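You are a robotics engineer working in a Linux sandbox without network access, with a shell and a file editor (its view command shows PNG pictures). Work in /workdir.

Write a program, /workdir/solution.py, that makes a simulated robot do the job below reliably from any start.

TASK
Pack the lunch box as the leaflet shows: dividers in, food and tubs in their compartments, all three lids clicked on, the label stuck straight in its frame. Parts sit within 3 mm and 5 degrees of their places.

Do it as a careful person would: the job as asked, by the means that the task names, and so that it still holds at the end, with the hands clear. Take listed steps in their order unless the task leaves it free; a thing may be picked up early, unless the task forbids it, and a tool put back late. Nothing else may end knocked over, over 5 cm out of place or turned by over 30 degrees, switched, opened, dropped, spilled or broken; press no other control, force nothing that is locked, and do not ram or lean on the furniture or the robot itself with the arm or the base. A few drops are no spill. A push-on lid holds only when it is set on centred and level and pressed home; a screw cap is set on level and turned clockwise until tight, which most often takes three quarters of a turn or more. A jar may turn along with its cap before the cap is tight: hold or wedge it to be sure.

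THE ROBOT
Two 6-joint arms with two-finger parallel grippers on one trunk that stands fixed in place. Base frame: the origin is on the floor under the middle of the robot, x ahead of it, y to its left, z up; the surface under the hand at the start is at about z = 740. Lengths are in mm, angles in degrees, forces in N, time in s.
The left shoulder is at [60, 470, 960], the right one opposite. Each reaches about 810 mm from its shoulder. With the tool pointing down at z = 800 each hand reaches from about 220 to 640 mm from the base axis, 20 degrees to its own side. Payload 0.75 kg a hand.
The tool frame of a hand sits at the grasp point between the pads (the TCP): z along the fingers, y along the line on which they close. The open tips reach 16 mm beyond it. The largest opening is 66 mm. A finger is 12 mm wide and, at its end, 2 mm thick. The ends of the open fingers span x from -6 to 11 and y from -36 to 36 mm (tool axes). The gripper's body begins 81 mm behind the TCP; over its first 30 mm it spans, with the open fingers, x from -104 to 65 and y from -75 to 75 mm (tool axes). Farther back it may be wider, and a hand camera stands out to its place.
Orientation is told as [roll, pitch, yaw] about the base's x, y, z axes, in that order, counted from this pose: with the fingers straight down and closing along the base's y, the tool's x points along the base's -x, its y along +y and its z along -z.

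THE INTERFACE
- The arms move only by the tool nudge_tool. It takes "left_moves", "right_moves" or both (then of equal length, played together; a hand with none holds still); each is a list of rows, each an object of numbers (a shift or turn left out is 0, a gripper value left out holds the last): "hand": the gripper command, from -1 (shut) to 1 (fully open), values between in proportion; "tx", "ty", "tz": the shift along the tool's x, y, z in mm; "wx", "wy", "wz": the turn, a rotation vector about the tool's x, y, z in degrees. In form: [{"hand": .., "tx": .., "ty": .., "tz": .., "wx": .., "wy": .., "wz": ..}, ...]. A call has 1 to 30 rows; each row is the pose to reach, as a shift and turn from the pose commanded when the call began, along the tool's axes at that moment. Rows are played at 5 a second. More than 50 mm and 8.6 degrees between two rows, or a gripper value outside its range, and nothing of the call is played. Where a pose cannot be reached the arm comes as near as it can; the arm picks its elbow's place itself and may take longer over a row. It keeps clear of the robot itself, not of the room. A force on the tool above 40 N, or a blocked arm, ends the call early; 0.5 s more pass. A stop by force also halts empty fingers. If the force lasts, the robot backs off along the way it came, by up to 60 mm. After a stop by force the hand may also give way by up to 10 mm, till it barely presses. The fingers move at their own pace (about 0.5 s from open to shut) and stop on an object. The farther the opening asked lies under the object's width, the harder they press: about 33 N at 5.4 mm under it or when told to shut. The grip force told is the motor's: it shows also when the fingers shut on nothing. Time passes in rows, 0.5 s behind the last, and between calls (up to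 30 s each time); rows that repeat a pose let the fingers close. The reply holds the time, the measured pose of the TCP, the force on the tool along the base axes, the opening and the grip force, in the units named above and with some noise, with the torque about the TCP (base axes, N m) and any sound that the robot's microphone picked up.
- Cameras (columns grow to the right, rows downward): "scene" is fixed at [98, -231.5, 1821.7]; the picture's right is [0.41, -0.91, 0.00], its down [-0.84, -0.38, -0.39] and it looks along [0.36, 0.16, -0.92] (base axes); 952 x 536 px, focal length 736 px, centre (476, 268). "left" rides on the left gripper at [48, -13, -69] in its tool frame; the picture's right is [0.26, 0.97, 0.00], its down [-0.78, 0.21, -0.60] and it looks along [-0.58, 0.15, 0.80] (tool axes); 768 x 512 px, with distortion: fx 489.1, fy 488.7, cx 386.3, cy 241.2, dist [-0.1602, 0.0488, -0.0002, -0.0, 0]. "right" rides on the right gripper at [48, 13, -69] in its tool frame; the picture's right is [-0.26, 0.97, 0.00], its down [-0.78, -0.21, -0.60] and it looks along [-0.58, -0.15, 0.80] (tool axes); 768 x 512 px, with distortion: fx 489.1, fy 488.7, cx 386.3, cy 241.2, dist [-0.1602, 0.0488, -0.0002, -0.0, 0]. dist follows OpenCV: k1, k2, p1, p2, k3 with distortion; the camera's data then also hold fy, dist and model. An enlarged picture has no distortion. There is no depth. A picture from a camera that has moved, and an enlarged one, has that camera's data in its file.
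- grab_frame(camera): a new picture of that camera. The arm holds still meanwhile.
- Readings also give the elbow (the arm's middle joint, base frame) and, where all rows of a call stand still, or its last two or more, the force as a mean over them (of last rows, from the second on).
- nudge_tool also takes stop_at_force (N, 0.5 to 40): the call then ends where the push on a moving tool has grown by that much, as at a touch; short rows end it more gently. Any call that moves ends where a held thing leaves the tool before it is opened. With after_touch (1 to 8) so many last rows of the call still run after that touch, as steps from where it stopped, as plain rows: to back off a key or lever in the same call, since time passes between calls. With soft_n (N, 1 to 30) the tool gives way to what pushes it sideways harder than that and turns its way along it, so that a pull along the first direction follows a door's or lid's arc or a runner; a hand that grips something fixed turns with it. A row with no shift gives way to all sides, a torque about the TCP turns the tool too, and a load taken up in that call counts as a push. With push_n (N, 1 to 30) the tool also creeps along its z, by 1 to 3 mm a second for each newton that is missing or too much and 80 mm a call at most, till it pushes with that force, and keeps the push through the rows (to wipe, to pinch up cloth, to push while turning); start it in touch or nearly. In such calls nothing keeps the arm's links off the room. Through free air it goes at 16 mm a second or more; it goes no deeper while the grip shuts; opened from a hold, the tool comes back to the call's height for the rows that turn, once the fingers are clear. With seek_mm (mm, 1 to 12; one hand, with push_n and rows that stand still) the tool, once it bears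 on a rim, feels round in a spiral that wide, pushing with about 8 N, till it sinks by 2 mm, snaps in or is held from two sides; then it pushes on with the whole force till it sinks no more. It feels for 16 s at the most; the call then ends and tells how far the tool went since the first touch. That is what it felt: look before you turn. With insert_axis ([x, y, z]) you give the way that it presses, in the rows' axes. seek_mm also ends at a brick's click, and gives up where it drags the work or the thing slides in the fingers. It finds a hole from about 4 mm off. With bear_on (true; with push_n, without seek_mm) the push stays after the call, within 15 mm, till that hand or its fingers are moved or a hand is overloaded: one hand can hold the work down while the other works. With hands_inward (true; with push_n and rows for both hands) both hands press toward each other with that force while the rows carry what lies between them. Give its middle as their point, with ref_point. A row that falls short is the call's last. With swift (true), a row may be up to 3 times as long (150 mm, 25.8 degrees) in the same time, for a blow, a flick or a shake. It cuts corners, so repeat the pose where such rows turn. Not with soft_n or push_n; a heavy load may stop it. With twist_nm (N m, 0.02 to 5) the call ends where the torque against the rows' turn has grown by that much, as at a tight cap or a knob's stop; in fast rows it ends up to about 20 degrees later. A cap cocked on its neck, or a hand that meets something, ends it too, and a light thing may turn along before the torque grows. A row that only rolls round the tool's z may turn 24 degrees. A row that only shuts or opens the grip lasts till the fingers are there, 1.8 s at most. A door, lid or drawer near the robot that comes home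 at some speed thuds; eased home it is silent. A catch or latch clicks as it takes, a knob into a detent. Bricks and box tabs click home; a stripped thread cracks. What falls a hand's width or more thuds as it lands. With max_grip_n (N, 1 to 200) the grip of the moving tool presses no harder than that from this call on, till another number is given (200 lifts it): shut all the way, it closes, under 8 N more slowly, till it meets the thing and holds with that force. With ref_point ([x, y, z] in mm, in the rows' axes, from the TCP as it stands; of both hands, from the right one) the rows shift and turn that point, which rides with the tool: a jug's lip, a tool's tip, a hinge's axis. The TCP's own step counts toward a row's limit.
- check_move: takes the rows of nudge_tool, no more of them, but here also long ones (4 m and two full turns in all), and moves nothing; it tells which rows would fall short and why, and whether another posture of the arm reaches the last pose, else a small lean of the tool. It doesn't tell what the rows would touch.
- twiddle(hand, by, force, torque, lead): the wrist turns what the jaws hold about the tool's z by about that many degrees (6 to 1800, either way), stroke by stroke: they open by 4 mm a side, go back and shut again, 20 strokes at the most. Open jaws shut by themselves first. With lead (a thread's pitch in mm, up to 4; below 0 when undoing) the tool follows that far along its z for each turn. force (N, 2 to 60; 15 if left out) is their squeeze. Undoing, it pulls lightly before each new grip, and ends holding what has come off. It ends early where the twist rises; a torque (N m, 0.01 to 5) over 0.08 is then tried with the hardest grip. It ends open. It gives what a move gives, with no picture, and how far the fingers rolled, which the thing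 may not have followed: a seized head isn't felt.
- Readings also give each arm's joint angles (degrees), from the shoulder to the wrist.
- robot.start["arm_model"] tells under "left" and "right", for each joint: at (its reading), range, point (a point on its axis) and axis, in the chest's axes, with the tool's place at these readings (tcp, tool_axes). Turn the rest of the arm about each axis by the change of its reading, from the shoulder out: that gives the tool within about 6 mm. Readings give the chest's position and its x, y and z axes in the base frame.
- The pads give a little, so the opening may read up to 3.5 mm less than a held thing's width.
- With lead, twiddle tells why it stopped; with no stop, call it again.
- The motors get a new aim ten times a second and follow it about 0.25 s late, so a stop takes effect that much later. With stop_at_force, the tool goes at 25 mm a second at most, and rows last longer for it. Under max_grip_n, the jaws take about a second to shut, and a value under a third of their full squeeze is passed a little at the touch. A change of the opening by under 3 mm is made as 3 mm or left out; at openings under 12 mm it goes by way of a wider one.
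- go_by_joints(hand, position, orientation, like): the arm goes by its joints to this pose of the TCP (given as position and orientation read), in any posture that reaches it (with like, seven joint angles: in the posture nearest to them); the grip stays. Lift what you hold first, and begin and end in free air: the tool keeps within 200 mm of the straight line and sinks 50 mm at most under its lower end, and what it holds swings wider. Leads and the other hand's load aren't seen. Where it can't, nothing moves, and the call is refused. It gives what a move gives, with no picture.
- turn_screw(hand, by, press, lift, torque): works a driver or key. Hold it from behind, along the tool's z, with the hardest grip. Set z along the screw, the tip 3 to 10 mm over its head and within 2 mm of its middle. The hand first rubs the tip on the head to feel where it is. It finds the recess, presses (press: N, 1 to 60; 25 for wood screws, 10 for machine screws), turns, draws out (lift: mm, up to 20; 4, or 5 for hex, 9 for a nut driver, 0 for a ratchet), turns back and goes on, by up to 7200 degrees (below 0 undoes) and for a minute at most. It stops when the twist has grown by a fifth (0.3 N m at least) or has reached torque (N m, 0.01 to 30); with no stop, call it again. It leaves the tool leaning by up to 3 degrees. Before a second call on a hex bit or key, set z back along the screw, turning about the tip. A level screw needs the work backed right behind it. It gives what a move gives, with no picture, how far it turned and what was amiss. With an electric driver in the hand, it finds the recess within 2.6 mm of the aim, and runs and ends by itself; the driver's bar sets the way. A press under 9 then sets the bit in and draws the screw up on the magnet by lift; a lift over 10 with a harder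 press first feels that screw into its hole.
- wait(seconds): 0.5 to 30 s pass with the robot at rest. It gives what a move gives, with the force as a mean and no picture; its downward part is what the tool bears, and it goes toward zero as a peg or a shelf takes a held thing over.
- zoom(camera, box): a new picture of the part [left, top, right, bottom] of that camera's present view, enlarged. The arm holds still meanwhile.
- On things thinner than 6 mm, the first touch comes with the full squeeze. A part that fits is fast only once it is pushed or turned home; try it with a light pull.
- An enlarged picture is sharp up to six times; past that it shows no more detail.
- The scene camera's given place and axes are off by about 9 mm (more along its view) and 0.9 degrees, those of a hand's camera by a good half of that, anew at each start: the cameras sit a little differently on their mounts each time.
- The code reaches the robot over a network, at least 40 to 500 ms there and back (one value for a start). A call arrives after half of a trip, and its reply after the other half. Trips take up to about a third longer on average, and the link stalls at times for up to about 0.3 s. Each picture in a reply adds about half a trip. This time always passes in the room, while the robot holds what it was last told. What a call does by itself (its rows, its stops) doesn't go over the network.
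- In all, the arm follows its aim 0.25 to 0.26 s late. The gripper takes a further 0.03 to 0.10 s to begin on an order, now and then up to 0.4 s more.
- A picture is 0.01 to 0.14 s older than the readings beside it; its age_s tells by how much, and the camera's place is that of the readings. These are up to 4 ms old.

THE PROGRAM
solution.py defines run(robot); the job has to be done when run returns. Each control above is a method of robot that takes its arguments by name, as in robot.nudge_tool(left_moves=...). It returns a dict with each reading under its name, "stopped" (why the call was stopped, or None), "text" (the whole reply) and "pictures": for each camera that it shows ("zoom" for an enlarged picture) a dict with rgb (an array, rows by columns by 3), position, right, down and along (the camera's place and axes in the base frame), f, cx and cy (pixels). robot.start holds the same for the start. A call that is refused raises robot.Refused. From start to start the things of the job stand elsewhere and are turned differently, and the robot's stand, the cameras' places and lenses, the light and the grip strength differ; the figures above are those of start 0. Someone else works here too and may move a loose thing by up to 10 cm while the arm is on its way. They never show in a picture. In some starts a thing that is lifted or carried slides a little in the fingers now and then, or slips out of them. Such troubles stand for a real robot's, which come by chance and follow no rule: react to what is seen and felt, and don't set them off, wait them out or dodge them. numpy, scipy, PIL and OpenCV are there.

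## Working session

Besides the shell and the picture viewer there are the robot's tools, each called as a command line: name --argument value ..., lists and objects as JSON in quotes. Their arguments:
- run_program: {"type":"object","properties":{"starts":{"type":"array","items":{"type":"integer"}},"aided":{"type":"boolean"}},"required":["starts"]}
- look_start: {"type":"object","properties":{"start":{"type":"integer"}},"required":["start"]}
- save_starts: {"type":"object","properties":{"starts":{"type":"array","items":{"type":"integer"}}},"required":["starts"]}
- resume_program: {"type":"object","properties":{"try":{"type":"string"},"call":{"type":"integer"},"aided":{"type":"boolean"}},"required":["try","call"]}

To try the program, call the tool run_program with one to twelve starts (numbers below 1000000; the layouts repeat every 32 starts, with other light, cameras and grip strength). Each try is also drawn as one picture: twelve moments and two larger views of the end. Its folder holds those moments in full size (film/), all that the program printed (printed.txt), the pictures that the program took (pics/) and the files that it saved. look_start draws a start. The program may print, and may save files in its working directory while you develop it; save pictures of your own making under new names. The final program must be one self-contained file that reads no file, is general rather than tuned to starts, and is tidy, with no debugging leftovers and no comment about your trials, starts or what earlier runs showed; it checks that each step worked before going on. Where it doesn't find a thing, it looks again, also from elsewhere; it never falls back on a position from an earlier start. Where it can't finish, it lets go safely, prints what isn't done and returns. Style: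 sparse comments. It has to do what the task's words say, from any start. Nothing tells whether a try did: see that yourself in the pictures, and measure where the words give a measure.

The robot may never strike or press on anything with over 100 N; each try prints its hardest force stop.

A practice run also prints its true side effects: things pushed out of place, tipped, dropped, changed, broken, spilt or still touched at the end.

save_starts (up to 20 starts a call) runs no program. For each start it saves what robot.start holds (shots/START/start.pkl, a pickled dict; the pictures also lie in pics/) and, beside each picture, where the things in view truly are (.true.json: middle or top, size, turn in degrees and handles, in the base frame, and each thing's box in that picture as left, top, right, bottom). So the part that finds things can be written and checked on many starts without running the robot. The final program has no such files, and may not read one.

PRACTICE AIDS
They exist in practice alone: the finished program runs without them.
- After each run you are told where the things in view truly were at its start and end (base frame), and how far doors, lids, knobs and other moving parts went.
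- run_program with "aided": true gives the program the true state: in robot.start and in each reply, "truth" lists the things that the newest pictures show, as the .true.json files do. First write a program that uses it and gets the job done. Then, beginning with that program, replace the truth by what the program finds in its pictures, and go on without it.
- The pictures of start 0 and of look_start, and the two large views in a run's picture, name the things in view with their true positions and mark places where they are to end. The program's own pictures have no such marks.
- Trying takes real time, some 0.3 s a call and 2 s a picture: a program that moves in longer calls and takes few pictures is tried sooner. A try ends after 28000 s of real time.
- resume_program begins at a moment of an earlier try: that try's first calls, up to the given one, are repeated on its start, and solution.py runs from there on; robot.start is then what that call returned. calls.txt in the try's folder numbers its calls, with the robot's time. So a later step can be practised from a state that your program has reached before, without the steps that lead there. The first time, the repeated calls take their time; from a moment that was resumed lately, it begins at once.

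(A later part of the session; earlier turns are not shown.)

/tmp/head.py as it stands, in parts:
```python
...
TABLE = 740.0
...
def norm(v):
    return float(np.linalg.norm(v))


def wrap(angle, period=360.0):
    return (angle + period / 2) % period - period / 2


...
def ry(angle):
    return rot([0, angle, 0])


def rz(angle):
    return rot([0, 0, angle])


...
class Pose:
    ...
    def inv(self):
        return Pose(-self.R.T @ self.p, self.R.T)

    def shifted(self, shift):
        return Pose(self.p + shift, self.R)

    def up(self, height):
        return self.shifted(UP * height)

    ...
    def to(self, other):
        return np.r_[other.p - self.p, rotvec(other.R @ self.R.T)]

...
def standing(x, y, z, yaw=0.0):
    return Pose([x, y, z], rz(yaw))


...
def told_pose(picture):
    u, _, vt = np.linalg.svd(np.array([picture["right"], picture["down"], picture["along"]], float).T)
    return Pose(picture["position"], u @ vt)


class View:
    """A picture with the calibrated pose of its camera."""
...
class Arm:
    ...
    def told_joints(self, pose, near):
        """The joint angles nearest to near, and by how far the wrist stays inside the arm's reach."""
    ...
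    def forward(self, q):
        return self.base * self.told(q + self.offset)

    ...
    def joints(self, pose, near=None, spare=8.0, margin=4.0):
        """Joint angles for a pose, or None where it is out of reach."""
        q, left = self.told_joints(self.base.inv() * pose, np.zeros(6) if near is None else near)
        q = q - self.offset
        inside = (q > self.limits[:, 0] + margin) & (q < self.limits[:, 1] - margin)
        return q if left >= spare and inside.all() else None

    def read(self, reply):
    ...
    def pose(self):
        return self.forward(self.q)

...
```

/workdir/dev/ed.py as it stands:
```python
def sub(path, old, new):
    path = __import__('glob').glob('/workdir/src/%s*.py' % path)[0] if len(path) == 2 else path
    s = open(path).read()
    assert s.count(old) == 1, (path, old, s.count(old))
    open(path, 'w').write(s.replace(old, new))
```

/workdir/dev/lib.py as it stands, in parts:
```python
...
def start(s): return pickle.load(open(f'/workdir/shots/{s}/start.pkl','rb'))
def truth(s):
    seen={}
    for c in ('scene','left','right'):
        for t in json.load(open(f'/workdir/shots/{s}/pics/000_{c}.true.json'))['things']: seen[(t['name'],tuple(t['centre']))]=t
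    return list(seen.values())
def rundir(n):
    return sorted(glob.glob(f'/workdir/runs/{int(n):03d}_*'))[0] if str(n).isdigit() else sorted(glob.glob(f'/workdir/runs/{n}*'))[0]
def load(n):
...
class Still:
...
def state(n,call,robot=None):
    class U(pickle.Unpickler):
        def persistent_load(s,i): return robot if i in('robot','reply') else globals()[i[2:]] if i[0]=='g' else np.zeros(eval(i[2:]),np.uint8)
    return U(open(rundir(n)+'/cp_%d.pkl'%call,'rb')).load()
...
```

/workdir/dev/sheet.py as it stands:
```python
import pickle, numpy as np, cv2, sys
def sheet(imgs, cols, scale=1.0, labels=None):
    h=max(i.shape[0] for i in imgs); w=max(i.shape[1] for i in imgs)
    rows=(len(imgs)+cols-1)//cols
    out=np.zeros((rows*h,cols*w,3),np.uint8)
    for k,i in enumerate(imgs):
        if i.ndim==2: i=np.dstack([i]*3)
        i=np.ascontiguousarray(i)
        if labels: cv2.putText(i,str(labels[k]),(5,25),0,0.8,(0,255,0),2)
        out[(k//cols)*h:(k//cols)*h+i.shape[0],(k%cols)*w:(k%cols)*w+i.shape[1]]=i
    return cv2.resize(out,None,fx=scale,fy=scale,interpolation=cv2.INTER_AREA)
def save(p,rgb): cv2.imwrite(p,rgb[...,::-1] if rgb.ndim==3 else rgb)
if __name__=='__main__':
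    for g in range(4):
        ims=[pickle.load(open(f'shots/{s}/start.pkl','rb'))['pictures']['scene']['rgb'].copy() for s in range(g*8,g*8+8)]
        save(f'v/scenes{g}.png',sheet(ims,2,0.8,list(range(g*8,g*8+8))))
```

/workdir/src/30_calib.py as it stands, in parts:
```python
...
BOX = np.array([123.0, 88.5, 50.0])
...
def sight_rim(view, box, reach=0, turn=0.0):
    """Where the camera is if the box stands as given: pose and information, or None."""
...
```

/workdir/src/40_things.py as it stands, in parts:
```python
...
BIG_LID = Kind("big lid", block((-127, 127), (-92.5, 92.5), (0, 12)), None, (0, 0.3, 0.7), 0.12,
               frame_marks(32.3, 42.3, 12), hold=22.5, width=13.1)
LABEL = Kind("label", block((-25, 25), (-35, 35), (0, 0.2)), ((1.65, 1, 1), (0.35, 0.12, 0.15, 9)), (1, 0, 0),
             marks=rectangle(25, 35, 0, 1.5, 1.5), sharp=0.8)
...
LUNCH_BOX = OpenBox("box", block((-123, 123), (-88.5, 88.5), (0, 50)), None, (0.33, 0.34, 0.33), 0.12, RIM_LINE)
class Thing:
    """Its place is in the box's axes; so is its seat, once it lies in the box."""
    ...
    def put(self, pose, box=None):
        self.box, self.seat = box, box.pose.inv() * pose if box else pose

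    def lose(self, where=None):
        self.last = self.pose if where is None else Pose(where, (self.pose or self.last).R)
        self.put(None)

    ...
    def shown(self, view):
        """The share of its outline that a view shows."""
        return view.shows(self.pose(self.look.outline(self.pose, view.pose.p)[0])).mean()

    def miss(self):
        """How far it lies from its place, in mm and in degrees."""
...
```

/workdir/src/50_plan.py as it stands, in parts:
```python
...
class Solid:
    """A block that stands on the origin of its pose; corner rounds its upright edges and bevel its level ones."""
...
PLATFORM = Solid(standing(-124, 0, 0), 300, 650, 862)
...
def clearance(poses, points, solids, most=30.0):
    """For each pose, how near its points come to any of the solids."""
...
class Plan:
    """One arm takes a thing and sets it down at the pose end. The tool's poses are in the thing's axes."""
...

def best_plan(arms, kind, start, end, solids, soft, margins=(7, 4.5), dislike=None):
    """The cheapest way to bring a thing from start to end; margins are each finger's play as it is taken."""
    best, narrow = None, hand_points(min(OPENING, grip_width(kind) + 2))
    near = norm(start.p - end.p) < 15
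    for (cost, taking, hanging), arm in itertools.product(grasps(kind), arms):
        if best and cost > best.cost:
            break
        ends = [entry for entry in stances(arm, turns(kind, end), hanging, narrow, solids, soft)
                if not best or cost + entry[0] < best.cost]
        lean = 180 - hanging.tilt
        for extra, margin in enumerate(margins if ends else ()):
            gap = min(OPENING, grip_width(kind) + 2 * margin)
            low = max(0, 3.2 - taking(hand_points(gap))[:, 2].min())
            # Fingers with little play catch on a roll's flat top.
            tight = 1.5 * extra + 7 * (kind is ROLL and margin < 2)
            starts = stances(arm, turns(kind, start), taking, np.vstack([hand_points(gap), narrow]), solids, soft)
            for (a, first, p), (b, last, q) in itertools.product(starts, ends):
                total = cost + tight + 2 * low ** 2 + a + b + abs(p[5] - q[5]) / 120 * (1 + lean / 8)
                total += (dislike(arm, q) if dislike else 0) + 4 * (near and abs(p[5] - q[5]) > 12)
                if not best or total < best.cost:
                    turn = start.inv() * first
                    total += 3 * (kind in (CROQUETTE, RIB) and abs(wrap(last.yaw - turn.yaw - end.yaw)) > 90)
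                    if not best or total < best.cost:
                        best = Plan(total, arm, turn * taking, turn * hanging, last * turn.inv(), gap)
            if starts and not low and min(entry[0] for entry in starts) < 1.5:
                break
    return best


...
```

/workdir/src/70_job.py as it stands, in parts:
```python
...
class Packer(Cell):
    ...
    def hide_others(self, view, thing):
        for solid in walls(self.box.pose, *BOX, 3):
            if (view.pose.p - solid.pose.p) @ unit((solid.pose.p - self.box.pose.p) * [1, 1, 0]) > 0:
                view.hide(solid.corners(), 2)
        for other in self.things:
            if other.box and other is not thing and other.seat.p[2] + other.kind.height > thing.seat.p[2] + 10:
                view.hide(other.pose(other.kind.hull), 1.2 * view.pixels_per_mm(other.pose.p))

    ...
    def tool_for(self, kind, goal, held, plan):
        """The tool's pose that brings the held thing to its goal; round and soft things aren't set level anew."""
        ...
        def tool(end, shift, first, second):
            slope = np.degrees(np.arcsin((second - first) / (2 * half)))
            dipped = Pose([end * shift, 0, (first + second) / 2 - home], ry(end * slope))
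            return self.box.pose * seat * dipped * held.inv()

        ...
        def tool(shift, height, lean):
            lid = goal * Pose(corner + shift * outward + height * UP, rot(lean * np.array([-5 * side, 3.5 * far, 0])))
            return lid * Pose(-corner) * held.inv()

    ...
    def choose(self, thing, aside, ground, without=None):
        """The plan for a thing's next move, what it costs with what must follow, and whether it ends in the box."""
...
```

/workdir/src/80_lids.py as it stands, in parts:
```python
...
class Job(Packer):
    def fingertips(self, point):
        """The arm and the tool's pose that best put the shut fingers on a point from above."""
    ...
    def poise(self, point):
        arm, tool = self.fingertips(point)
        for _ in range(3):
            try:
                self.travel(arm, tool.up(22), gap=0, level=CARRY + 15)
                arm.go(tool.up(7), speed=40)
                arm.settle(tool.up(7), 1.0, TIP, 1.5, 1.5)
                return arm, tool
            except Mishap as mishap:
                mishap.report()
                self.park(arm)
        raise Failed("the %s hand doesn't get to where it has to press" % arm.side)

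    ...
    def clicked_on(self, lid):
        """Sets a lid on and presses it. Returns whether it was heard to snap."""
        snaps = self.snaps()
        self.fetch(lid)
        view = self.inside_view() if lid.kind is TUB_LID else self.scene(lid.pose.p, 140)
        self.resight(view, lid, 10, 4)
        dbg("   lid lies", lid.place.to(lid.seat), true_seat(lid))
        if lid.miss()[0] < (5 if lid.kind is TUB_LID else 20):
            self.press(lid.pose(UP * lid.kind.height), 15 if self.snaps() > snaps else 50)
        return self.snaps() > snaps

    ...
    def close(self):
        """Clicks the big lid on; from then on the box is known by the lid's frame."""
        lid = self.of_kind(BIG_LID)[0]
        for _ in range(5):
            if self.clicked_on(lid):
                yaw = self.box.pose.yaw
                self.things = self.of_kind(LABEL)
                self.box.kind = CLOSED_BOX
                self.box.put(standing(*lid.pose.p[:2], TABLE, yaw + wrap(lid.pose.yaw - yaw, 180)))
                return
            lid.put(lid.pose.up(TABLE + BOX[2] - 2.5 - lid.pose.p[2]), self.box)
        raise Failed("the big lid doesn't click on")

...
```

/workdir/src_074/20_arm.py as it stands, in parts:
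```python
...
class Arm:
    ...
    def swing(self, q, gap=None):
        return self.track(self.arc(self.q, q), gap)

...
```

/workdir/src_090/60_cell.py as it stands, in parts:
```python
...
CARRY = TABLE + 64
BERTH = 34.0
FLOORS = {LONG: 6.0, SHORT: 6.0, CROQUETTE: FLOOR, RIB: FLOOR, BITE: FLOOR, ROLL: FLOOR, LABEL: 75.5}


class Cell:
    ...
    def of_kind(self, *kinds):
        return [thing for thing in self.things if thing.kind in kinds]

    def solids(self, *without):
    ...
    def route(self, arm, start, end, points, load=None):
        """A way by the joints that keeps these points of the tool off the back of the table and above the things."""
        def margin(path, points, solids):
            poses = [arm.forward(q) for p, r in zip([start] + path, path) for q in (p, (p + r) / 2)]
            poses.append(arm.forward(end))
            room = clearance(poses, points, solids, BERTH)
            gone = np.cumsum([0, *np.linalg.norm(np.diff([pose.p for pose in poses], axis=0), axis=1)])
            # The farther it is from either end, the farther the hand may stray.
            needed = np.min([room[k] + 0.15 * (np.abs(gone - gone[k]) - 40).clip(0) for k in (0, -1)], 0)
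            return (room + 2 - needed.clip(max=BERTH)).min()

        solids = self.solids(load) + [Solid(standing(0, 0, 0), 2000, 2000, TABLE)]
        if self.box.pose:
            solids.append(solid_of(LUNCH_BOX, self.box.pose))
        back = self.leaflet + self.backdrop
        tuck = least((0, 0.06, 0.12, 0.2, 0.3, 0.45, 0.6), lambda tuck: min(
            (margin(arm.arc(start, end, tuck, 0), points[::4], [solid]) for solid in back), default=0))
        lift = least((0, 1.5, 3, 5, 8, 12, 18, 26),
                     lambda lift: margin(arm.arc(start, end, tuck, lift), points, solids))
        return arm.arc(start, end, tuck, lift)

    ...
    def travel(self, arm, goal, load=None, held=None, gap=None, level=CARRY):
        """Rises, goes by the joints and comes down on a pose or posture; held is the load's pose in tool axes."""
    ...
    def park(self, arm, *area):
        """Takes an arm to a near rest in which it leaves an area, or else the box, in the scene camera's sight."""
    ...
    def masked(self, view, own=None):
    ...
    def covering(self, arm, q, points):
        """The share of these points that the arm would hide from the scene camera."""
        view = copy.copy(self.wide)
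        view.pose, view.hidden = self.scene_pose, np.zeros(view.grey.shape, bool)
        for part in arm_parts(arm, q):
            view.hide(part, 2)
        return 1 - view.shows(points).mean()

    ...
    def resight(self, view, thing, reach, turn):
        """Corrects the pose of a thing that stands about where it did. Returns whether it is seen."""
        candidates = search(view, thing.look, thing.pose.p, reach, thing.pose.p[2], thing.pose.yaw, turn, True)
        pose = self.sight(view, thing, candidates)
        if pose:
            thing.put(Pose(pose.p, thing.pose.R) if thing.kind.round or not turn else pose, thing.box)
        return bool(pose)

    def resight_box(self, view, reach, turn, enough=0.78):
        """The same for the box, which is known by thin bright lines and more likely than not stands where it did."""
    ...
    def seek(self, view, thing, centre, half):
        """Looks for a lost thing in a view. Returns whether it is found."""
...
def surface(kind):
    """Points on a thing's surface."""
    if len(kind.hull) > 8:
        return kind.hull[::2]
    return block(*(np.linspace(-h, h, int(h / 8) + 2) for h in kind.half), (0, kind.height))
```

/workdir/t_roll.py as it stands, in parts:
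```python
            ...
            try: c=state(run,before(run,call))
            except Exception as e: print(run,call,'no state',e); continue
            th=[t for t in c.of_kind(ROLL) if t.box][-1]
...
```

```bash
cd /workdir && cat > t_460b.py <<'E'
exec(open('/workdir/dev/lib.py').read())
def P(f):
    p=json.load(open(f[:-3]+'json')); p['rgb']=cv2.imread(f)[...,::-1].copy(); return p
run,s='109_start460',460
ALL=sorted(glob.glob('/workdir/runs/%s/pics/*.png'%run)); num=lambda f:int(os.path.basename(f).split('_')[0])
F=lambda n:P([f for f in ALL if num(f)==n][0])
st=start(s); c=state(run,839,Still(st)); c.wide=View(F(4),c.scene_pose)
def S(n): return View(F(n),c.scene_pose,c.scene_white)
def H(n,arm=None):
    arm=arm or c.right; p=F(n); arm.q=arm.told_joints(told_pose(p)*arm.told_mount.inv(),np.zeros(6))[0]
    return c.masked(View(p,arm.pose*arm.mount,arm.white),arm)
lid=c.of_kind(BIG_LID)[0]
if __name__=='__main__':
  plan,cost,boxed=c.choose(lid,False,None); arm=plan.arm
  print(arm.side,cost,plan.taking.p,180-plan.taking.tilt,plan.end.p,plan.end.yaw, arm.shoulder)
  H(909); print('909',arm.q,arm.pose.p); H(919); print('919',arm.q,arm.pose.p)
  q0=arm.joints(lid.pose*plan.taking); print('take',q0,(lid.pose*plan.taking).p)
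  held=plan.hanging.inv(); tool=c.tool_for(BIG_LID,plan.end,held,plan); above=tool.up(CARRY+22-plan.end.p[2])
  arm.q=q0; arm.gap=0; arm.width=13
  path=[]
  def track(p,gap=None,**k): path.extend(p); arm.q=p[-1]; print('leg',len(p)); return True
  arm.track=track; lid0=lid.pose; lid.lose()
  c.travel(arm,above,lid,held,level=CARRY+30)
  pts=held(surface(BIG_LID))
  for q in path:
    T=arm.forward(q); X=T(pts); L=T*held
    elbow = arm.shoulder + arm.upper * (rz(arm.sense * q[0]) @ ry(q[1] + arm.crook))[:, 2]
    print(q.round(0),T.p.round(0),'lid',L.p.round(0),'%.0f tilt %.0f'%(L.yaw,L.tilt),'low %.0f'%X[:,2].min(),'minx %.0f maxx %.0f'%(X[:,0].min(),X[:,0].max()),'axis %.0f'%np.linalg.norm((X-arm.shoulder)[:,:2],axis=1).min(),
      [round(clearance([T],pts,[s_],99.)[0]) for s_ in c.fixtures+[PLATFORM]+c.leaflet+c.backdrop])
  print([(t['name'],t['centre'],t['size']) for t in truth(s) if t['centre'][1]<-330])
E
time python3 t_460b.py
```

```text
right 2.383437925008403 [78.   3.  33.5] 2.2588727404126985e-06 [ 349.51 -205.29  781.5 ] 91.77860149283809 [  60. -470.  960.]
909 [-34.24 -13.15 148.6   -3.82  44.82 -31.59] [ 221.72 -587.08  853.02]
919 [  51.8    24.28   91.85   -4.73   61.53 -128.12] [ 349.09 -121.73  880.04]
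take [-36.34  12.15 141.38  -3.58  26.31 -33.64] [ 262.85 -626.16  773.5 ]
leg 29
      way [-0. -0.  0. -0. -0. -0.]
leg 9
      came [ 0. -0.  0. -0.  0.  0.]
[-36.  11. 141.  -4.  28. -34.] [ 263. -626.  779.] lid [ 261. -548.  745.] -91 tilt 0 low 745 minx 167 maxx 355 axis 110 [99, 64, -9, 99, 99]
[-36.   9. 141.  -4.  30. -34.] [ 263. -626.  790.] lid [ 261. -548.  757.] -91 tilt 0 low 757 minx 167 maxx 355 axis 110 [99, 64, -9, 99, 99]
[-36.   5. 141.  -4.  34. -34.] [ 263. -626.  808.] lid [ 261. -548.  774.] -91 tilt 0 low 774 minx 167 maxx 355 axis 110 [99, 64, -9, 99, 99]
[-36.   2. 140.  -4.  39. -34.] [ 263. -626.  825.] lid [ 261. -548.  792.] -91 tilt 0 low 792 minx 167 maxx 355 axis 110 [99, 64, -9, 99, 99]
[-36.  -2. 139.  -4.  43. -34.] [ 263. -626.  843.] lid [ 261. -548.  810.] -91 tilt 0 low 810 minx 167 maxx 355 axis 110 [99, 64, -9, 99, 99]
[-36.  -4. 138.  -3.  46. -34.] [ 263. -626.  855.] lid [ 261. -548.  822.] -91 tilt 0 low 822 minx 167 maxx 355 axis 110 [99, 65, -9, 99, 99]
[-36.  -5. 137.  -3.  47. -34.] [ 263. -626.  863.] lid [ 261. -548.  829.] -91 tilt 0 low 829 minx 167 maxx 355 axis 110 [99, 66, -9, 99, 99]
[-36.  -5. 137.  -3.  48. -34.] [ 263. -626.  866.] lid [ 261. -548.  833.] -91 tilt 0 low 833 minx 167 maxx 355 axis 110 [99, 67, -9, 99, 99]
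[-36.  -6. 137.  -3.  49. -34.] [ 263. -626.  868.] lid [ 261. -548.  834.] -91 tilt 0 low 834 minx 167 maxx 355 axis 110 [99, 67, -9, 99, 99]
[-36.  -8. 137.  -3.  51. -34.] [ 261. -623.  877.] lid [ 258. -545.  843.] -90 tilt 0 low 843 minx 166 maxx 351 axis 106 [99, 73, -10, 99, 99]
[-34. -11. 136.  -3.  55. -36.] [ 261. -615.  894.] lid [ 254. -538.  860.] -87 tilt 0 low 860 minx 155 maxx 353 axis 98 [99, 84, -2, 99, 99]
[-31. -15. 134.  -3.  61. -40.] [ 265. -599.  921.] lid [ 247. -523.  888.] -79 tilt 0 low 888 minx 133 maxx 362 axis 82 [99, 99, 26, 99, 99]
[-26. -19. 132.  -3.  67. -45.] [ 270. -578.  949.] lid [ 239. -506.  915.] -69 tilt 0 low 915 minx 107 maxx 371 axis 62 [99, 99, 53, 99, 99]
[-20. -22. 129.  -3.  73. -51.] [ 274. -555.  976.] lid [ 229. -491.  942.] -57 tilt 0 low 942 minx 82 maxx 375 axis 38 [99, 99, 80, 99, 99]
[-14. -24. 126.  -3.  78. -58.] [ 277. -532.  999.] lid [ 220. -479.  965.] -45 tilt 0 low 965 minx 64 maxx 375 axis 16 [99, 99, 99, 99, 99]
[ -8. -25. 123.  -3.  82. -64.] [ 280. -509. 1018.] lid [ 212. -469.  985.] -33 tilt 0 low 985 minx 56 maxx 369 axis 6 [99, 99, 99, 99, 99]
[ -3. -25. 120.  -4.  86. -70.] [ 283. -486. 1035.] lid [ 209. -462. 1001.] -21 tilt 0 low 1001 minx 57 maxx 360 axis 10 [99, 99, 99, 99, 99]
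[  3. -25. 117.  -4.  88. -77.] [ 287. -463. 1047.] lid [ 210. -455. 1014.] -8 tilt 0 low 1014 minx 71 maxx 349 axis 20 [99, 99, 99, 99, 99]
[  9. -23. 114.  -4.  89. -83.] [ 294. -439. 1057.] lid [ 216. -447. 1023.] 4 tilt 0 low 1023 minx 83 maxx 349 axis 30 [99, 99, 99, 99, 99]
[ 15. -21. 111.  -4.  90. -89.] [ 302. -412. 1062.] lid [ 227. -437. 1028.] 16 tilt 0 low 1028 minx 80 maxx 375 axis 43 [99, 99, 99, 99, 99]
[ 21. -17. 108.  -4.  89. -96.] [ 311. -382. 1062.] lid [ 243. -421. 1029.] 28 tilt 0 low 1029 minx 88 maxx 399 axis 58 [99, 99, 99, 99, 99]
[  27.  -13.  105.   -4.   88. -102.] [ 321. -348. 1057.] lid [ 263. -400. 1023.] 40 tilt 0 low 1023 minx 106 maxx 420 axis 73 [99, 99, 99, 99, 99]
[  31.   -9.  103.   -4.   86. -107.] [ 329. -314. 1046.] lid [ 282. -376. 1013.] 50 tilt 0 low 1013 minx 129 maxx 434 axis 89 [99, 99, 99, 99, 99]
[  35.   -4.  101.   -4.   83. -111.] [ 337. -282. 1031.] lid [ 299. -350.  997.] 59 tilt 0 low 997 minx 154 maxx 444 axis 111 [99, 99, 99, 99, 99]
[  39.    1.   99.   -4.   80. -115.] [ 343. -252. 1010.] lid [ 314. -325.  977.] 65 tilt 0 low 977 minx 177 maxx 451 axis 135 [99, 99, 99, 99, 99]
[  40.    4.   98.   -4.   78. -117.] [ 349. -235.  993.] lid [ 323. -309.  959.] 69 tilt 0 low 959 minx 191 maxx 455 axis 152 [99, 99, 98, 99, 99]
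[  41.    6.   98.   -4.   76. -117.] [ 352. -227.  982.] lid [ 328. -301.  948.] 70 tilt 0 low 948 minx 198 maxx 458 axis 160 [99, 99, 89, 99, 99]
[  41.    7.   98.   -4.   75. -118.] [ 354. -223.  976.] lid [ 331. -298.  943.] 70 tilt 0 low 943 minx 201 maxx 460 axis 164 [99, 99, 84, 99, 99]
[  41.    8.   98.   -4.   75. -118.] [ 356. -221.  971.] lid [ 333. -296.  938.] 71 tilt 0 low 938 minx 203 maxx 462 axis 167 [99, 99, 80, 99, 99]
[  42.   10.   97.   -4.   73. -119.] [ 357. -212.  962.] lid [ 336. -287.  929.] 73 tilt 0 low 929 minx 210 maxx 462 axis 174 [99, 99, 75, 99, 99]
[  44.   13.   96.   -4.   71. -121.] [ 357. -193.  943.] lid [ 342. -269.  910.] 77 tilt 0 low 910 minx 223 maxx 461 axis 190 [99, 99, 67, 99, 99]
[  47.   18.   95.   -4.   67. -124.] [ 354. -164.  912.] lid [ 348. -242.  879.] 83 tilt 0 low 879 minx 241 maxx 455 axis 213 [99, 99, 67, 99, 99]
[  49.   22.   93.   -4.   65. -126.] [ 350. -145.  890.] lid [ 349. -223.  856.] 88 tilt 0 low 856 minx 252 maxx 447 axis 228 [99, 98, 76, 99, 99]
[  51.   24.   93.   -4.   63. -128.] [ 347. -134.  876.] lid [ 350. -212.  843.] 90 tilt 0 low 843 minx 257 maxx 442 axis 237 [91, 99, 81, 99, 99]
[  51.   25.   93.   -4.   62. -128.] [ 345. -129.  870.] lid [ 350. -207.  836.] 91 tilt 0 low 836 minx 254 maxx 445 axis 241 [85, 99, 78, 99, 99]
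[  51.   25.   92.   -4.   62. -129.] [ 344. -127.  867.] lid [ 350. -205.  834.] 92 tilt 0 low 834 minx 253 maxx 446 axis 242 [83, 99, 77, 99, 99]
[  51.   26.   93.   -4.   61. -129.] [ 344. -127.  862.] lid [ 350. -205.  828.] 92 tilt 0 low 828 minx 253 maxx 446 axis 242 [78, 99, 77, 99, 99]
[  51.   26.   93.   -4.   61. -129.] [ 344. -127.  859.] lid [ 350. -205.  826.] 92 tilt 0 low 826 minx 253 maxx 446 axis 242 [76, 99, 77, 99, 99]
[('lunch box label', [450.0, -484.0, 815.0], [50.0, 70.0, 0.0])]
real	0m1.258s
user	0m0.955s
sys	0m0.119s
```

View /workdir/runs/109_start460/pics/004_scene.png

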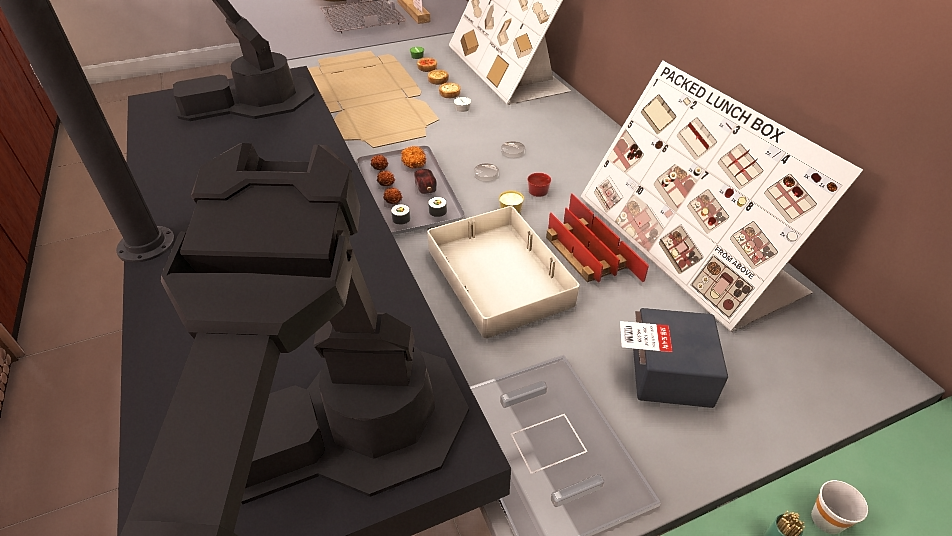

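```bash
cd /workdir && cp -r src src_109 && sed -n 175,215p src/50_plan.py; python3 - <<'E'
import glob,collections
by=collections.defaultdict(list)
for d in sorted(glob.glob('/workdir/runs/*_start*')):
    n=len(glob.glob(d+'/cp_*.pkl'))
    if n>15: by[int(d.split('start')[-1])%32].append((d.split('/')[-1],n))
for k in sorted(by): print(k,by[k][-3:])
E
cat dev/ed.py; ls shots | tr '\n' ' '
```

```text
                    if not best or total < best.cost:
                        best = Plan(total, arm, turn * taking, turn * hanging, last * turn.inv(), gap)
            if starts and not low and min(entry[0] for entry in starts) < 1.5:
                break
    return best


def rolling_plan(arms, kind, start, foot, solids, soft):
    """Rolls a round thing on its spot until its foot points down, or as far that way as a hand can."""
    best, gap = None, grip_width(kind) + 16
    points = np.vstack([hand_points(gap), hand_points(grip_width(kind))])
    starts = [standing(*start.p, bearing(foot) + turn) for turn in (0, -15, 15)]

    def options(arm, flip, poses, sense, height):
        for pitch in (0, 15, 25, 33, 40, 46, 52):
            grasp = Pose(UP * height, ry(sense * pitch) @ rz(flip) @ DOWNWARD) * Pose(-PAD)
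            if grasp(points[points[:, 2] < -30])[:, 2].min() > 16:
                yield from ((*entry, grasp) for entry in stances(arm, poses, grasp, points, solids, soft))

    def lean(way):
        return np.degrees(np.arccos(np.clip(-way[2], -1, 1)))

    for arm, flip in itertools.product(arms, (0, 180)):
        for (a, first, p, taking), (b, last, q, hanging) in itertools.product(
                options(arm, flip, starts, -1, kind.hold), options(arm, flip, turns(kind, start), 1, kind.half[0])):
            rest = lean((last * hanging).R @ (first * taking).R.T @ foot)
            cost = a + b + np.abs(p - q).max() / 60 + rest / 2
            if rest < max(28, lean(foot) - 60) and (not best or cost < best.cost):
                turn = start.inv() * first
                best = Plan(cost, arm, turn * taking, turn * hanging, last * turn.inv(), gap)
    return best
0 [('051_start0', 33), ('075_start160', 32), ('093_start352', 31)]
1 [('076_start161', 28), ('080_start417', 28), ('093_start353', 31)]
2 [('073_start258', 28), ('075_start162', 29), ('093_start354', 26)]
3 [('055_start67', 29), ('075_start163', 25), ('093_start355', 25)]
4 [('075_start164', 29), ('093_start356', 29), ('104_start356', 18)]
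5 [('080_start325', 24), ('080_start357', 22), ('086_start421', 17)]
6 [('073_start262', 26), ('075_start166', 28), ('093_start358', 26)]
7 [('055_start71', 31), ('060_start103', 27), ('075_start167', 29)]
8 [('072_start296', 26), ('075_start168', 29), ('076_start296', 29)]
9 [('060_start105', 26), ('075_start169', 30), ('090_start329', 48)]
10 [('060_start106', 26), ('076_start170', 22), ('090_start330', 28)]
11 [('076_start171', 28), ('076_start203', 27), ('090_start331', 27)]
12 [('060_start76', 29), ('076_start172', 23), ('090_start332', 24)]
13 [('060_start109', 30), ('076_start173', 24), ('090_start333', 32)]
14 [('060_start110', 29), ('076_start174', 28), ('090_start334', 32)]
15 [('060_start79', 29), ('076_start175', 27), ('090_start335', 23)]
16 [('055_start80', 25), ('076_start176', 25), ('090_start336', 29)]
17 [('055_start81', 27), ('076_start177', 28), ('090_start337', 26)]
18 [('045_start18', 28), ('051_start18', 27), ('090_start338', 26)]
19 [('074_start115', 16), ('076_start115', 23), ('090_start339', 19)]
20 [('045_start20', 31), ('072_start212', 30)]
21 [('041_start21', 24), ('045_start21', 28), ('051_start21', 26)]
22 [('051_start22', 28), ('073_start150', 24)]
23 [('043_start23', 27), ('073_start151', 25)]
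24 [('051_start24', 25), ('073_start152', 22)]
25 [('051_start25', 34), ('073_start153', 29)]
26 [('042_start26', 29), ('073_start154', 32), ('093_start346', 26)]
27 [('051_start27', 26), ('073_start155', 27), ('093_start347', 28)]
28 [('072_start284', 27), ('073_start156', 27), ('093_start348', 28)]
29 [('045_start29', 26), ('073_start157', 24), ('093_start349', 28)]
30 [('051_start30', 26), ('075_start158', 29), ('093_start350', 28)]
31 [('075_start159', 22), ('080_start415', 23), ('093_start351', 21)]
def sub(path, old, new):
    path = __import__('glob').glob('/workdir/src/%s*.py' % path)[0] if len(path) == 2 else path
    s = open(path).read()
    assert s.count(old) == 1, (path, old, s.count(old))
    open(path, 'w').write(s.replace(old, new))
0 1 10 102 11 111 112 113 114 115 116 117 118 119 12 120 121 122 123 124 125 126 127 128 129 13 130 131 132 133 134 135 136 137 138 139 14 140 141 142 143 144 145 146 147 148 149 15 16 17 18 19 2 20 200 201 202 203 204 205 206 207 208 209 21 210 211 212 213 214 215 216 217 218 219 22 220 221 222 223 224 225 226 227 228 229 23 230 231 232 233 234 235 236 237 238 239 24 240 241 242 243 244 245 246 247 248 249 25 250 251 252 253 254 255 256 257 258 259 26 260 261 262 263 264 265 266 267 268 269 27 270 271 272 273 274 275 276 277 278 279 28 280 281 282 283 284 285 286 287 288 289 29 290 291 292 293 294 295 296 297 298 299 3 30 31 37 4 439 441 453 454 458 46 460 467 5 6 7 8 9 
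```

```bash
cd /workdir && cat > t_sweep.py <<'E'
exec(open('/workdir/dev/lib.py').read())
dbg=lambda *a:None
import collections
Solid.bevel=0.0
by=collections.defaultdict(list)
for d in sorted(glob.glob('/workdir/runs/*_start*')):
    if len(glob.glob(d+'/cp_*.pkl'))>15: by[int(d.split('start')[-1])%32].append(d.split('/')[-1])
part=int(sys.argv[1]); shifts=eval(sys.argv[2]) if len(sys.argv)>2 else [(0,0,0,0)]
todo=[(k,r) for k in sorted(by) for r in by[k][-1:]]+[(12,'109_start460')]
for k,run in todo[part::2]:
  for sh in shifts:
    cps=sorted(int(f.split('_')[-1][:-4]) for f in glob.glob(rundir(run)+'/cp_*.pkl'))
    c=None
    for n in cps[::-1]:
        try: c0=state(run,n,Still(start(0)))
        except Exception as e: continue
        l=[t for t in c0.things if t.kind is BIG_LID]
        if l and l[0].pose and not l[0].box: c=c0; lid=l[0]; break
    if not c: print(k,run,'no state'); continue
    for t in c.things+[c.box]:
        for kk,v in vars(Thing(LUNCH_BOX)).items():
            if not hasattr(t,kk): setattr(t,kk,v)
    for kk in ('backdrop',): 
        if not hasattr(c,kk): setattr(c,kk,[])
    lid.put(lid.pose.shifted([sh[0],sh[1],0])); c.box.put(c.box.pose.shifted([sh[2],sh[3],0]))
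    plan,cost,boxed=c.choose(lid,False,None)
    if not plan: print(k,run,'NO PLAN'); continue
    arm=plan.arm; l0=lid.pose
    q0=arm.joints(lid.pose*plan.taking); held=plan.hanging.inv(); tool=c.tool_for(BIG_LID,plan.end,held,plan); above=tool.up(CARRY+22-plan.end.p[2])
    arm.q=q0; arm.gap=0; arm.width=13; path=[]
    def track(p,gap=None,**k): path.extend(p); arm.q=p[-1]; return True
    arm.track=track; lid.lose()
    try: c.travel(arm,above,lid,held,level=CARRY+30)
    except Exception as e: print(k,run,'EXC',e); continue
    pts=held(surface(BIG_LID)); T=[arm.forward(q) for q in path]
    axis=min(np.linalg.norm((t(pts)-arm.shoulder)[:,:2],axis=1).min() for t in T if t(pts)[:,2].max()>850) if any(t(pts)[:,2].max()>850 for t in T) else 999
    plat=clearance(T,pts,[PLATFORM],99.)
    cov=c.covering(arm,path[-1],c.box.pose.up(55)(BIG_LID.marks[0,::12]))
    print('%2d %s %s lid %s box %s %4.0f cost %4.1f lean %2.0f turn %4.0f axis %3.0f plat %3.0f %3.0f disp %3.0f leaf %3.0f top %4.0f cov %.2f'%(k,run[4:],arm.side[0],l0.p[:2].round(0),c.box.pose.p[:2].round(0),c.box.pose.yaw,cost,180-plan.taking.tilt,wrap(plan.end.yaw-l0.yaw),axis,plat[0],plat.min(),clearance(T[6:],pts,c.fixtures[1:],99.).min(),clearance(T,pts,c.leaflet,99.).min(),max(t.p[2] for t in T),cov))
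E
time (python3 t_sweep.py 0 > /tmp/a0 2>&1 & python3 t_sweep.py 1 > /tmp/a1 2>&1; wait); sort -n /tmp/a0 /tmp/a1 | tee /tmp/old_sweep
```

```text
 0 start352 r lid [ 403. -487.] box [ 415. -160.]  -95 cost  3.3 lean  0 turn   17 axis 236 plat  93  93 disp  31 leaf  99 top  884 cov 0.26
 1 start353 r lid [ 355. -494.] box [ 325. -159.] -104 cost  6.8 lean  0 turn  -17 axis 213 plat  79  30 disp  36 leaf  99 top  887 cov 0.61
 2 start354 r lid [ 323. -485.] box [ 357. -174.]  -84 cost  3.1 lean  0 turn    0 axis 186 plat  42  42 disp  38 leaf  99 top  890 cov 0.04
 3 start355 r lid [ 326. -449.] box [ 367. -130.]  -99 cost  4.0 lean  0 turn   -7 axis 999 plat  53  53 disp  55 leaf  99 top  871 cov 0.48
 4 start356 r lid [ 282. -452.] box [ 311. -134.]  -81 cost  3.9 lean  0 turn   10 axis 149 plat  12  12 disp  36 leaf  99 top  889 cov 0.35
 5 start421 r lid [ 339. -520.] box [ 312. -224.]  -84 cost  3.0 lean  0 turn    8 axis 195 plat  66  31 disp  61 leaf  99 top  880 cov 0.22
 6 start358 r lid [ 318. -514.] box [ 340. -197.]  -86 cost  4.0 lean  0 turn    0 axis 179 plat  42  42 disp  37 leaf  99 top  887 cov 0.30
 7 start167 r lid [ 460. -451.] box [359. -78.] -104 cost  5.4 lean  0 turn  -17 axis 304 plat  99  63 disp  38 leaf  99 top  891 cov 0.74
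 8 start296 r lid [ 319. -501.] box [ 360. -169.]  -11 cost  9.3 lean 10 turn   75 axis 169 plat  44  41 disp  37 leaf  99 top  892 cov 0.87
 9 start329 r lid [ 359. -442.] box [ 370. -100.]  -99 cost  7.9 lean  0 turn   -4 axis 999 plat  80  80 disp  39 leaf  99 top  871 cov 0.78
10 start330 r lid [ 323. -351.] box [299. -57.]  -83 cost  3.4 lean  0 turn    8 axis 173 plat  52  15 disp  30 leaf  99 top  886 cov 0.26
11 start331 r lid [ 407. -539.] box [ 405. -224.]  -76 cost  2.4 lean  0 turn   27 axis 999 plat  99  99 disp  68 leaf  99 top  868 cov 0.04
12 start332 r lid [ 261. -549.] box [ 354. -208.]  -89 cost  4.5 lean  0 turn    2 axis 177 plat  -9  -9 disp  24 leaf  99 top  878 cov 0.35
12 start460 r lid [ 261. -548.] box [ 350. -205.]  -88 cost  2.4 lean  0 turn -177 axis   6 plat  -9 -10 disp  66 leaf  99 top 1062 cov 0.00
13 start333 r lid [ 350. -413.] box [ 310. -114.]  -99 cost  4.4 lean  0 turn   -3 axis 999 plat  69  22 disp  67 leaf  99 top  869 cov 0.39
14 start334 r lid [ 417. -407.] box [ 338. -145.]   10 cost  4.9 lean  0 turn  106 axis 260 plat  99  21 disp  40 leaf  99 top  883 cov 0.43
15 start335 r lid [ 340. -545.] box [ 352. -244.]  -89 cost  3.5 lean  0 turn   -2 axis 196 plat  64  64 disp  39 leaf  99 top  887 cov 0.26
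16 start336 r lid [ 319. -414.] box [ 355. -164.]   -4 cost  5.9 lean 10 turn   86 axis 174 plat  50  32 disp  43 leaf  99 top  895 cov 0.30
17 start337 r lid [ 357. -408.] box [ 373. -129.]  -92 cost  3.9 lean  0 turn   -5 axis 211 plat  81  81 disp  43 leaf  99 top  891 cov 0.39
18 start338 r lid [ 438. -488.] box [ 444. -193.]  -91 cost  4.2 lean  0 turn    8 axis 286 plat  99  99 disp  49 leaf  99 top  892 cov 0.35
19 start339 r lid [ 274. -298.] box [345. -14.]  -91 cost  2.9 lean  0 turn   -1 axis 156 plat   5   5 disp  38 leaf  99 top  904 cov 0.17
20 start212 r lid [ 347. -485.] box [ 344. -169.] -100 cost  0.9 lean  0 turn  -12 axis 198 plat  74  55 disp  55 leaf  99 top  899 cov 0.00
21 start21 r lid [ 358. -494.] box [ 368. -240.]    4 cost  7.0 lean  0 turn  100 axis 210 plat  76  54 disp  61 leaf  99 top  872 cov 0.65
22 start150 r lid [ 363. -370.] box [382. -77.]  -93 cost  3.9 lean  0 turn   -3 axis 225 plat  93  93 disp  49 leaf  99 top  882 cov 0.35
23 start151 r lid [ 308. -383.] box [318. -90.]  -80 cost  3.0 lean  0 turn    2 axis 171 plat  22  22 disp  41 leaf  99 top  886 cov 0.22
24 start152 r lid [ 355. -432.] box [ 352. -108.]  -91 cost  4.6 lean  0 turn   18 axis 218 plat  51  51 disp  62 leaf  99 top  872 cov 0.39
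25 start153 r lid [ 321. -456.] box [ 367. -159.]  -85 cost  4.3 lean  0 turn    4 axis 174 plat  48  48 disp  37 leaf  99 top  891 cov 0.39
26 start346 r lid [ 391. -528.] box [ 400. -229.] -108 cost  4.5 lean  0 turn  -17 axis 999 plat  99  97 disp  99 leaf  99 top  868 cov 0.48
27 start347 r lid [ 388. -543.] box [ 380. -217.]  -88 cost  2.3 lean  0 turn  -10 axis 220 plat  96  96 disp  48 leaf  99 top  889 cov 0.00
28 start348 r lid [ 381. -463.] box [ 428. -187.]  -95 cost  3.5 lean  0 turn   -9 axis 261 plat  99  99 disp  47 leaf  99 top  879 cov 0.22
29 start349 r lid [ 344. -416.] box [ 362. -114.]  -90 cost  3.8 lean  0 turn   15 axis 203 plat  46  46 disp  74 leaf  99 top  872 cov 0.26
30 start350 r lid [ 366. -475.] box [ 336. -185.]  -80 cost  3.3 lean  0 turn   16 axis 226 plat  85  46 disp  32 leaf  99 top  888 cov 0.30
31 start351 r lid [ 286. -335.] box [311. -33.]  -92 cost  3.8 lean  0 turn    3 axis 153 plat   8   8 disp  30 leaf  99 top  879 cov 0.61
real	0m5.734s
user	0m7.439s
sys	0m0.337s
```

```bash
cd /workdir && python3 t_sweep.py 0 "[(-50,0,0,0),(0,0,-40,50),(0,-60,0,60)]" > /tmp/b0 2>&1 & cd /workdir; python3 t_sweep.py 1 "[(-50,0,0,0),(0,0,-40,50),(0,-60,0,60)]" > /tmp/b1 2>&1; wait; sort -n /tmp/b0 /tmp/b1 > /tmp/old_shift
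cd /workdir && python3 - <<'E'
exec(open('dev/ed.py').read())
sub('50','''def best_plan(''','''def swing(arm, first, last, points):
    """By how much a way by the joints brings these points of the tool nearer to the robot than its ends do."""
    room = clearance([arm.forward(q) for q in np.linspace(first, last, 11)], points, [PLATFORM])
    return max(0, min(room[0], room[-1], 20) - room.min())


def best_plan(''')
sub('50','''                    if not best or total < best.cost:
                        best = Plan(''','''                    total += swing(arm, p, q, hanging.inv()(kind.hull)) / 3 if kind is BIG_LID else 0
                    if not best or total < best.cost:
                        best = Plan(''')
sub('60','''        back = self.leaflet + self.backdrop
''','''        if load and load.kind is BIG_LID:
            solids.append(Solid(standing(*arm.shoulder[:2], 0), COLUMN, COLUMN, 1300, COLUMN))
        back = self.leaflet + self.backdrop
''')
sub('60','''BERTH = 34.0
''','''BERTH = 34.0
# The radius that an arm takes up round its first joint.
COLUMN = 70.0
''')
E
(python3 t_sweep.py 0 > /tmp/a0 2>&1 & python3 t_sweep.py 1 > /tmp/a1 2>&1; wait); sort -n /tmp/a0 /tmp/a1 > /tmp/new_sweep; diff /tmp/old_sweep /tmp/new_sweep
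(python3 t_sweep.py 0 "[(-50,0,0,0),(0,0,-40,50),(0,-60,0,60)]" > /tmp/b0 2>&1 & python3 t_sweep.py 1 "[(-50,0,0,0),(0,0,-40,50),(0,-60,0,60)]" > /tmp/b1 2>&1; wait); sort -n /tmp/b0 /tmp/b1 > /tmp/new_shift; diff /tmp/old_shift /tmp/new_shift; echo; awk '{for(i=1;i<=NF;i++) if($i=="axis" && $(i+1)<125) print}' /tmp/new_shift; grep -c . /tmp/new_shift; grep "NO PLAN\|EXC" /tmp/new_shift
```

```text
14c14
< 12 start460 r lid [ 261. -548.] box [ 350. -205.]  -88 cost  2.4 lean  0 turn -177 axis   6 plat  -9 -10 disp  66 leaf  99 top 1062 cov 0.00
---
> 12 start460 r lid [ 261. -548.] box [ 350. -205.]  -88 cost  2.6 lean 10 turn    3 axis 137 plat  -9  -9 disp  31 leaf  99 top  880 cov 0.00
41c41
< 12 start460 r lid [ 261. -548.] box [ 310. -155.]  -88 cost  2.2 lean  0 turn -177 axis   3 plat  -9 -10 disp  66 leaf  99 top 1070 cov 0.00
---
> 12 start460 r lid [ 261. -548.] box [ 310. -155.]  -88 cost  3.2 lean 10 turn    3 axis 137 plat  -9  -9 disp  33 leaf  99 top  881 cov 0.00
61c61
< 19 start339 r lid [ 224. -298.] box [345. -14.]  -91 cost  4.7 lean  0 turn  179 axis  90 plat -45 -45 disp  39 leaf  99 top  920 cov 0.17
---
> 19 start339 r lid [ 224. -298.] box [345. -14.]  -91 cost  6.0 lean 20 turn   -1 axis 117 plat -45 -45 disp  37 leaf  99 top  887 cov 0.00

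 4 start356 r lid [ 232. -452.] box [ 311. -134.]  -81 cost  4.7 lean 10 turn   10 axis 108 plat -38 -38 disp  32 leaf  99 top  876 cov 0.26
12 start332 r lid [ 211. -549.] box [ 354. -208.]  -89 cost  8.3 lean 30 turn    2 axis 124 plat -58 -58 disp  28 leaf  99 top  873 cov 0.04
12 start460 r lid [ 211. -548.] box [ 350. -205.]  -88 cost  4.9 lean 20 turn    3 axis  92 plat -58 -58 disp  36 leaf  99 top  881 cov 0.00
19 start339 r lid [ 224. -298.] box [345. -14.]  -91 cost  6.0 lean 20 turn   -1 axis 117 plat -45 -45 disp  37 leaf  99 top  887 cov 0.00
31 start351 r lid [ 236. -335.] box [311. -33.]  -92 cost  5.1 lean 10 turn    3 axis 106 plat -42 -42 disp  38 leaf  99 top  882 cov 0.43
99
```

```bash
cd /workdir && python3 - <<'E'
exec(open('dev/ed.py').read())
sub('80','''        arm, tool = self.fingertips(point)
        for _ in range(3):
''','''        arm, tool = self.fingertips(point)
        self.park(self.left if arm is self.right else self.right)
        for _ in range(3):
''')
sub('80','''        self.resight(view, lid, 10, 4)
''','''        if not self.resight(view, lid, 10, 4) and lid.kind is BIG_LID:
            self.resight(view, lid, 60, 20)
''')
sub('80','''        lid = self.of_kind(BIG_LID)[0]
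        for _ in range(5):
''','''        # What lies under the lid no longer shows well enough to be followed.
        self.things = self.of_kind(BIG_LID, LABEL)
        lid = self.things[0]
        for _ in range(5):
''')
E
cat > t_460c.py <<'E'
__name__='x'
exec(open('/workdir/t_460b.py').read())
import time
true_seat=lambda t:''
c.things=c.of_kind(BIG_LID,LABEL)
goal=c.box.pose*lid.place; lid.put(goal,c.box)
v=S(937); t=time.time()
print(c.resight(v,lid,10,4)); print(c.resight(v,lid,60,20),lid.pose.p,lid.pose.yaw,lid.miss(),time.time()-t)
lid.put(lid.pose.up(TABLE + BOX[2] - 2.5 - lid.pose.p[2]), c.box)
plan,cost,boxed=c.choose(lid,False,None); print(plan.arm.side,cost,plan.taking.p,(lid.pose*plan.taking).p,wrap(plan.end.yaw-lid.pose.yaw))
v=H(967); p=lid.pose; print('spot',c.resight(v,lid,9,0),p.to(lid.pose))
v=S(969); print('box',c.resight_box(v,12,4),c.box.pose.p)
v=H(973); seen=sight_rim(v,c.box.pose,24,1.5); print('rim',seen and v.pose.to(seen[0]))
lid.lose(); print('seek',c.seek(v,lid,lid.last.p[:2],np.array([130,130.])),lid.pose.p,lid.pose.yaw,bool(lid.box))
v=S(969); lid.lose(); print('seek',c.seek(v,lid,lid.last.p[:2],np.array([130,130.])),lid.pose.p,lid.pose.yaw,bool(lid.box))
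c.hide_others(v,lid); print(c.resight(v,lid,8,2),lid.pose.p,lid.shown(v))
E
python3 t_460c.py; sed -n 252,310p src/40_things.py
```

```text
False
      traced big lid [ 328.67 -217.32  781.5 ] -90.4 fit 0.39 vis 1.00 like 1.00 
      traced big lid [ 312.18 -219.82  781.5 ] -87.1 fit 0.45 vis 1.00 like 1.00 
      traced big lid [ 310.12 -154.52  781.5 ] -86.7 fit 0.49 vis 1.00 like 1.00 
      traced big lid [ 343.05 -214.86  781.5 ] -86.1 fit 0.33 vis 1.00 like 1.00 
      traced big lid [ 318.89 -216.48  781.5 ] -86.2 fit 0.29 vis 1.00 like 1.00 
      traced big lid [ 328.54 -227.89  781.5 ] -90.7 fit 0.26 vis 1.00 like 1.00 
      traced big lid [ 328.77 -202.39  781.5 ] -90.0 fit 0.32 vis 1.00 like 1.00 
      traced big lid [ 330.57 -153.21  781.5 ] -86.1 fit 0.47 vis 1.00 like 1.00 
False [ 349.51 -205.29  781.5 ] -88.22139850716191 (0.0, 0.0) 1.2280051708221436
right 0.9112484100892349 [-78.    3.   33.5] [ 350.08 -127.23  821.  ] 0.0
spot False [0. 0. 0. 0. 0. 0.]
      sight box [ 359.   -200.55  740.  ] -88.4 score 1 fit 0.91 vis 1.00 
box True [ 359.   -200.55  740.  ]
rim [-1.41  0.02 -0.21  0.   -0.27 -0.05]
      traced big lid [ 329.44 -222.62  787.5 ] -89.6 fit 1.00 vis 1.00 like 1.00 
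seek True [ 329.44 -222.62  787.5 ] -89.58660064850729 True
      traced big lid [ 330.43 -221.34  787.5 ] -88.5 fit 0.36 vis 1.00 like 1.00 
      traced big lid [ 330.37 -221.3   787.5 ] -88.6 fit 0.36 vis 1.00 like 1.00 
      traced big lid [ 330.39 -221.31  787.5 ] -88.6 fit 0.36 vis 1.00 like 1.00 
      traced big lid [ 330.55 -221.4   787.5 ] -88.5 fit 0.36 vis 1.00 like 1.00 
      traced big lid [ 309.81 -223.21  787.5 ] -88.1 fit 0.42 vis 1.00 like 1.00 
      traced big lid [ 309.82 -223.06  787.5 ] -88.2 fit 0.40 vis 1.00 like 1.00 
      traced big lid [ 410.97 -287.68  787.5 ] -178.3 fit 0.49 vis 1.00 like 1.00 
      traced big lid [ 332.03 -157.37  787.5 ] -86.0 fit 0.53 vis 1.00 like 1.00 
class Thing:
    """Its place is in the box's axes; so is its seat, once it lies in the box."""

    def __init__(self, kind, x=0.0, y=0.0, z=FLOOR, yaw=0.0):
        self.kind, self.place = kind, standing(x, y, z, yaw)
        self.box = self.seat = self.last = self.foot = self.grip = None
        self.tries = self.placings = self.dips = self.falls = self.limit = 0
        self.balks = []

    @property
    def pose(self):
        return self.box.pose * self.seat if self.box else self.seat

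    @property
    def slotted(self):
        return bool(self.box) and isinstance(self.kind, Divider)

    @property
    def look(self):
        return self.kind.boxed if self.box else self.kind

    def put(self, pose, box=None):
        self.box, self.seat = box, box.pose.inv() * pose if box else pose

    def lose(self, where=None):
        self.last = self.pose if where is None else Pose(where, (self.pose or self.last).R)
        self.put(None)

    def dislike(self, arm, q):
        """What speaks against a posture in which it has already failed to go into the box."""
        return sum(15 for other, joints in self.balks if other is arm and np.abs(q - joints).max() < 25)

    def shown(self, view):
        """The share of its outline that a view shows."""
        return view.shows(self.pose(self.look.outline(self.pose, view.pose.p)[0])).mean()

    def miss(self):
        """How far it lies from its place, in mm and in degrees."""
        if not self.box:
            return np.inf, np.inf
        shift, turn = norm((self.seat.p - self.place.p)[:2]), abs(wrap(self.seat.yaw - self.place.yaw, 180))
        if self.foot is not None:
            return shift, 90
        return (0, 0) if self.slotted and shift < 2.8 and turn < 1 else (shift, turn * (not self.kind.round))


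def search(view, kind, centre, half, floor, yaw=0.0, turn=90.0, expected=False):
    """Likely poses of a thing that stands within a rectangle of the table, each with a score of at most 1.

    Where the thing is expected, its colour counts for less and nearness to the middle for a little.
    """
    step, found, eye = 1.5, [], view.pose.p
    half = np.broadcast_to(half, 2)
    counts = np.ceil(half / 90).astype(int)
    tile = half / counts
    reach = int(norm(kind.half) / step) + 16
    yaws = [0] if kind.round else yaw + np.linspace(-turn, turn, 2 * int(turn * kind.half.max() / kind.rough / 130) + 3)
    image = kind.image(view.rgb, view.brightness)
    # Squaring a direction makes it the same as its opposite.Traceback (most recent call last):
  File "/workdir/t_460c.py", line 15, in <module>
    v=S(969); lid.lose(); print('seek',c.seek(v,lid,lid.last.p[:2],np.array([130,130.])),lid.pose.p,lid.pose.yaw,bool(lid.box))
                                                                                         ^^^^^^^^^^
AttributeError: 'NoneType' object has no attribute 'p'
```

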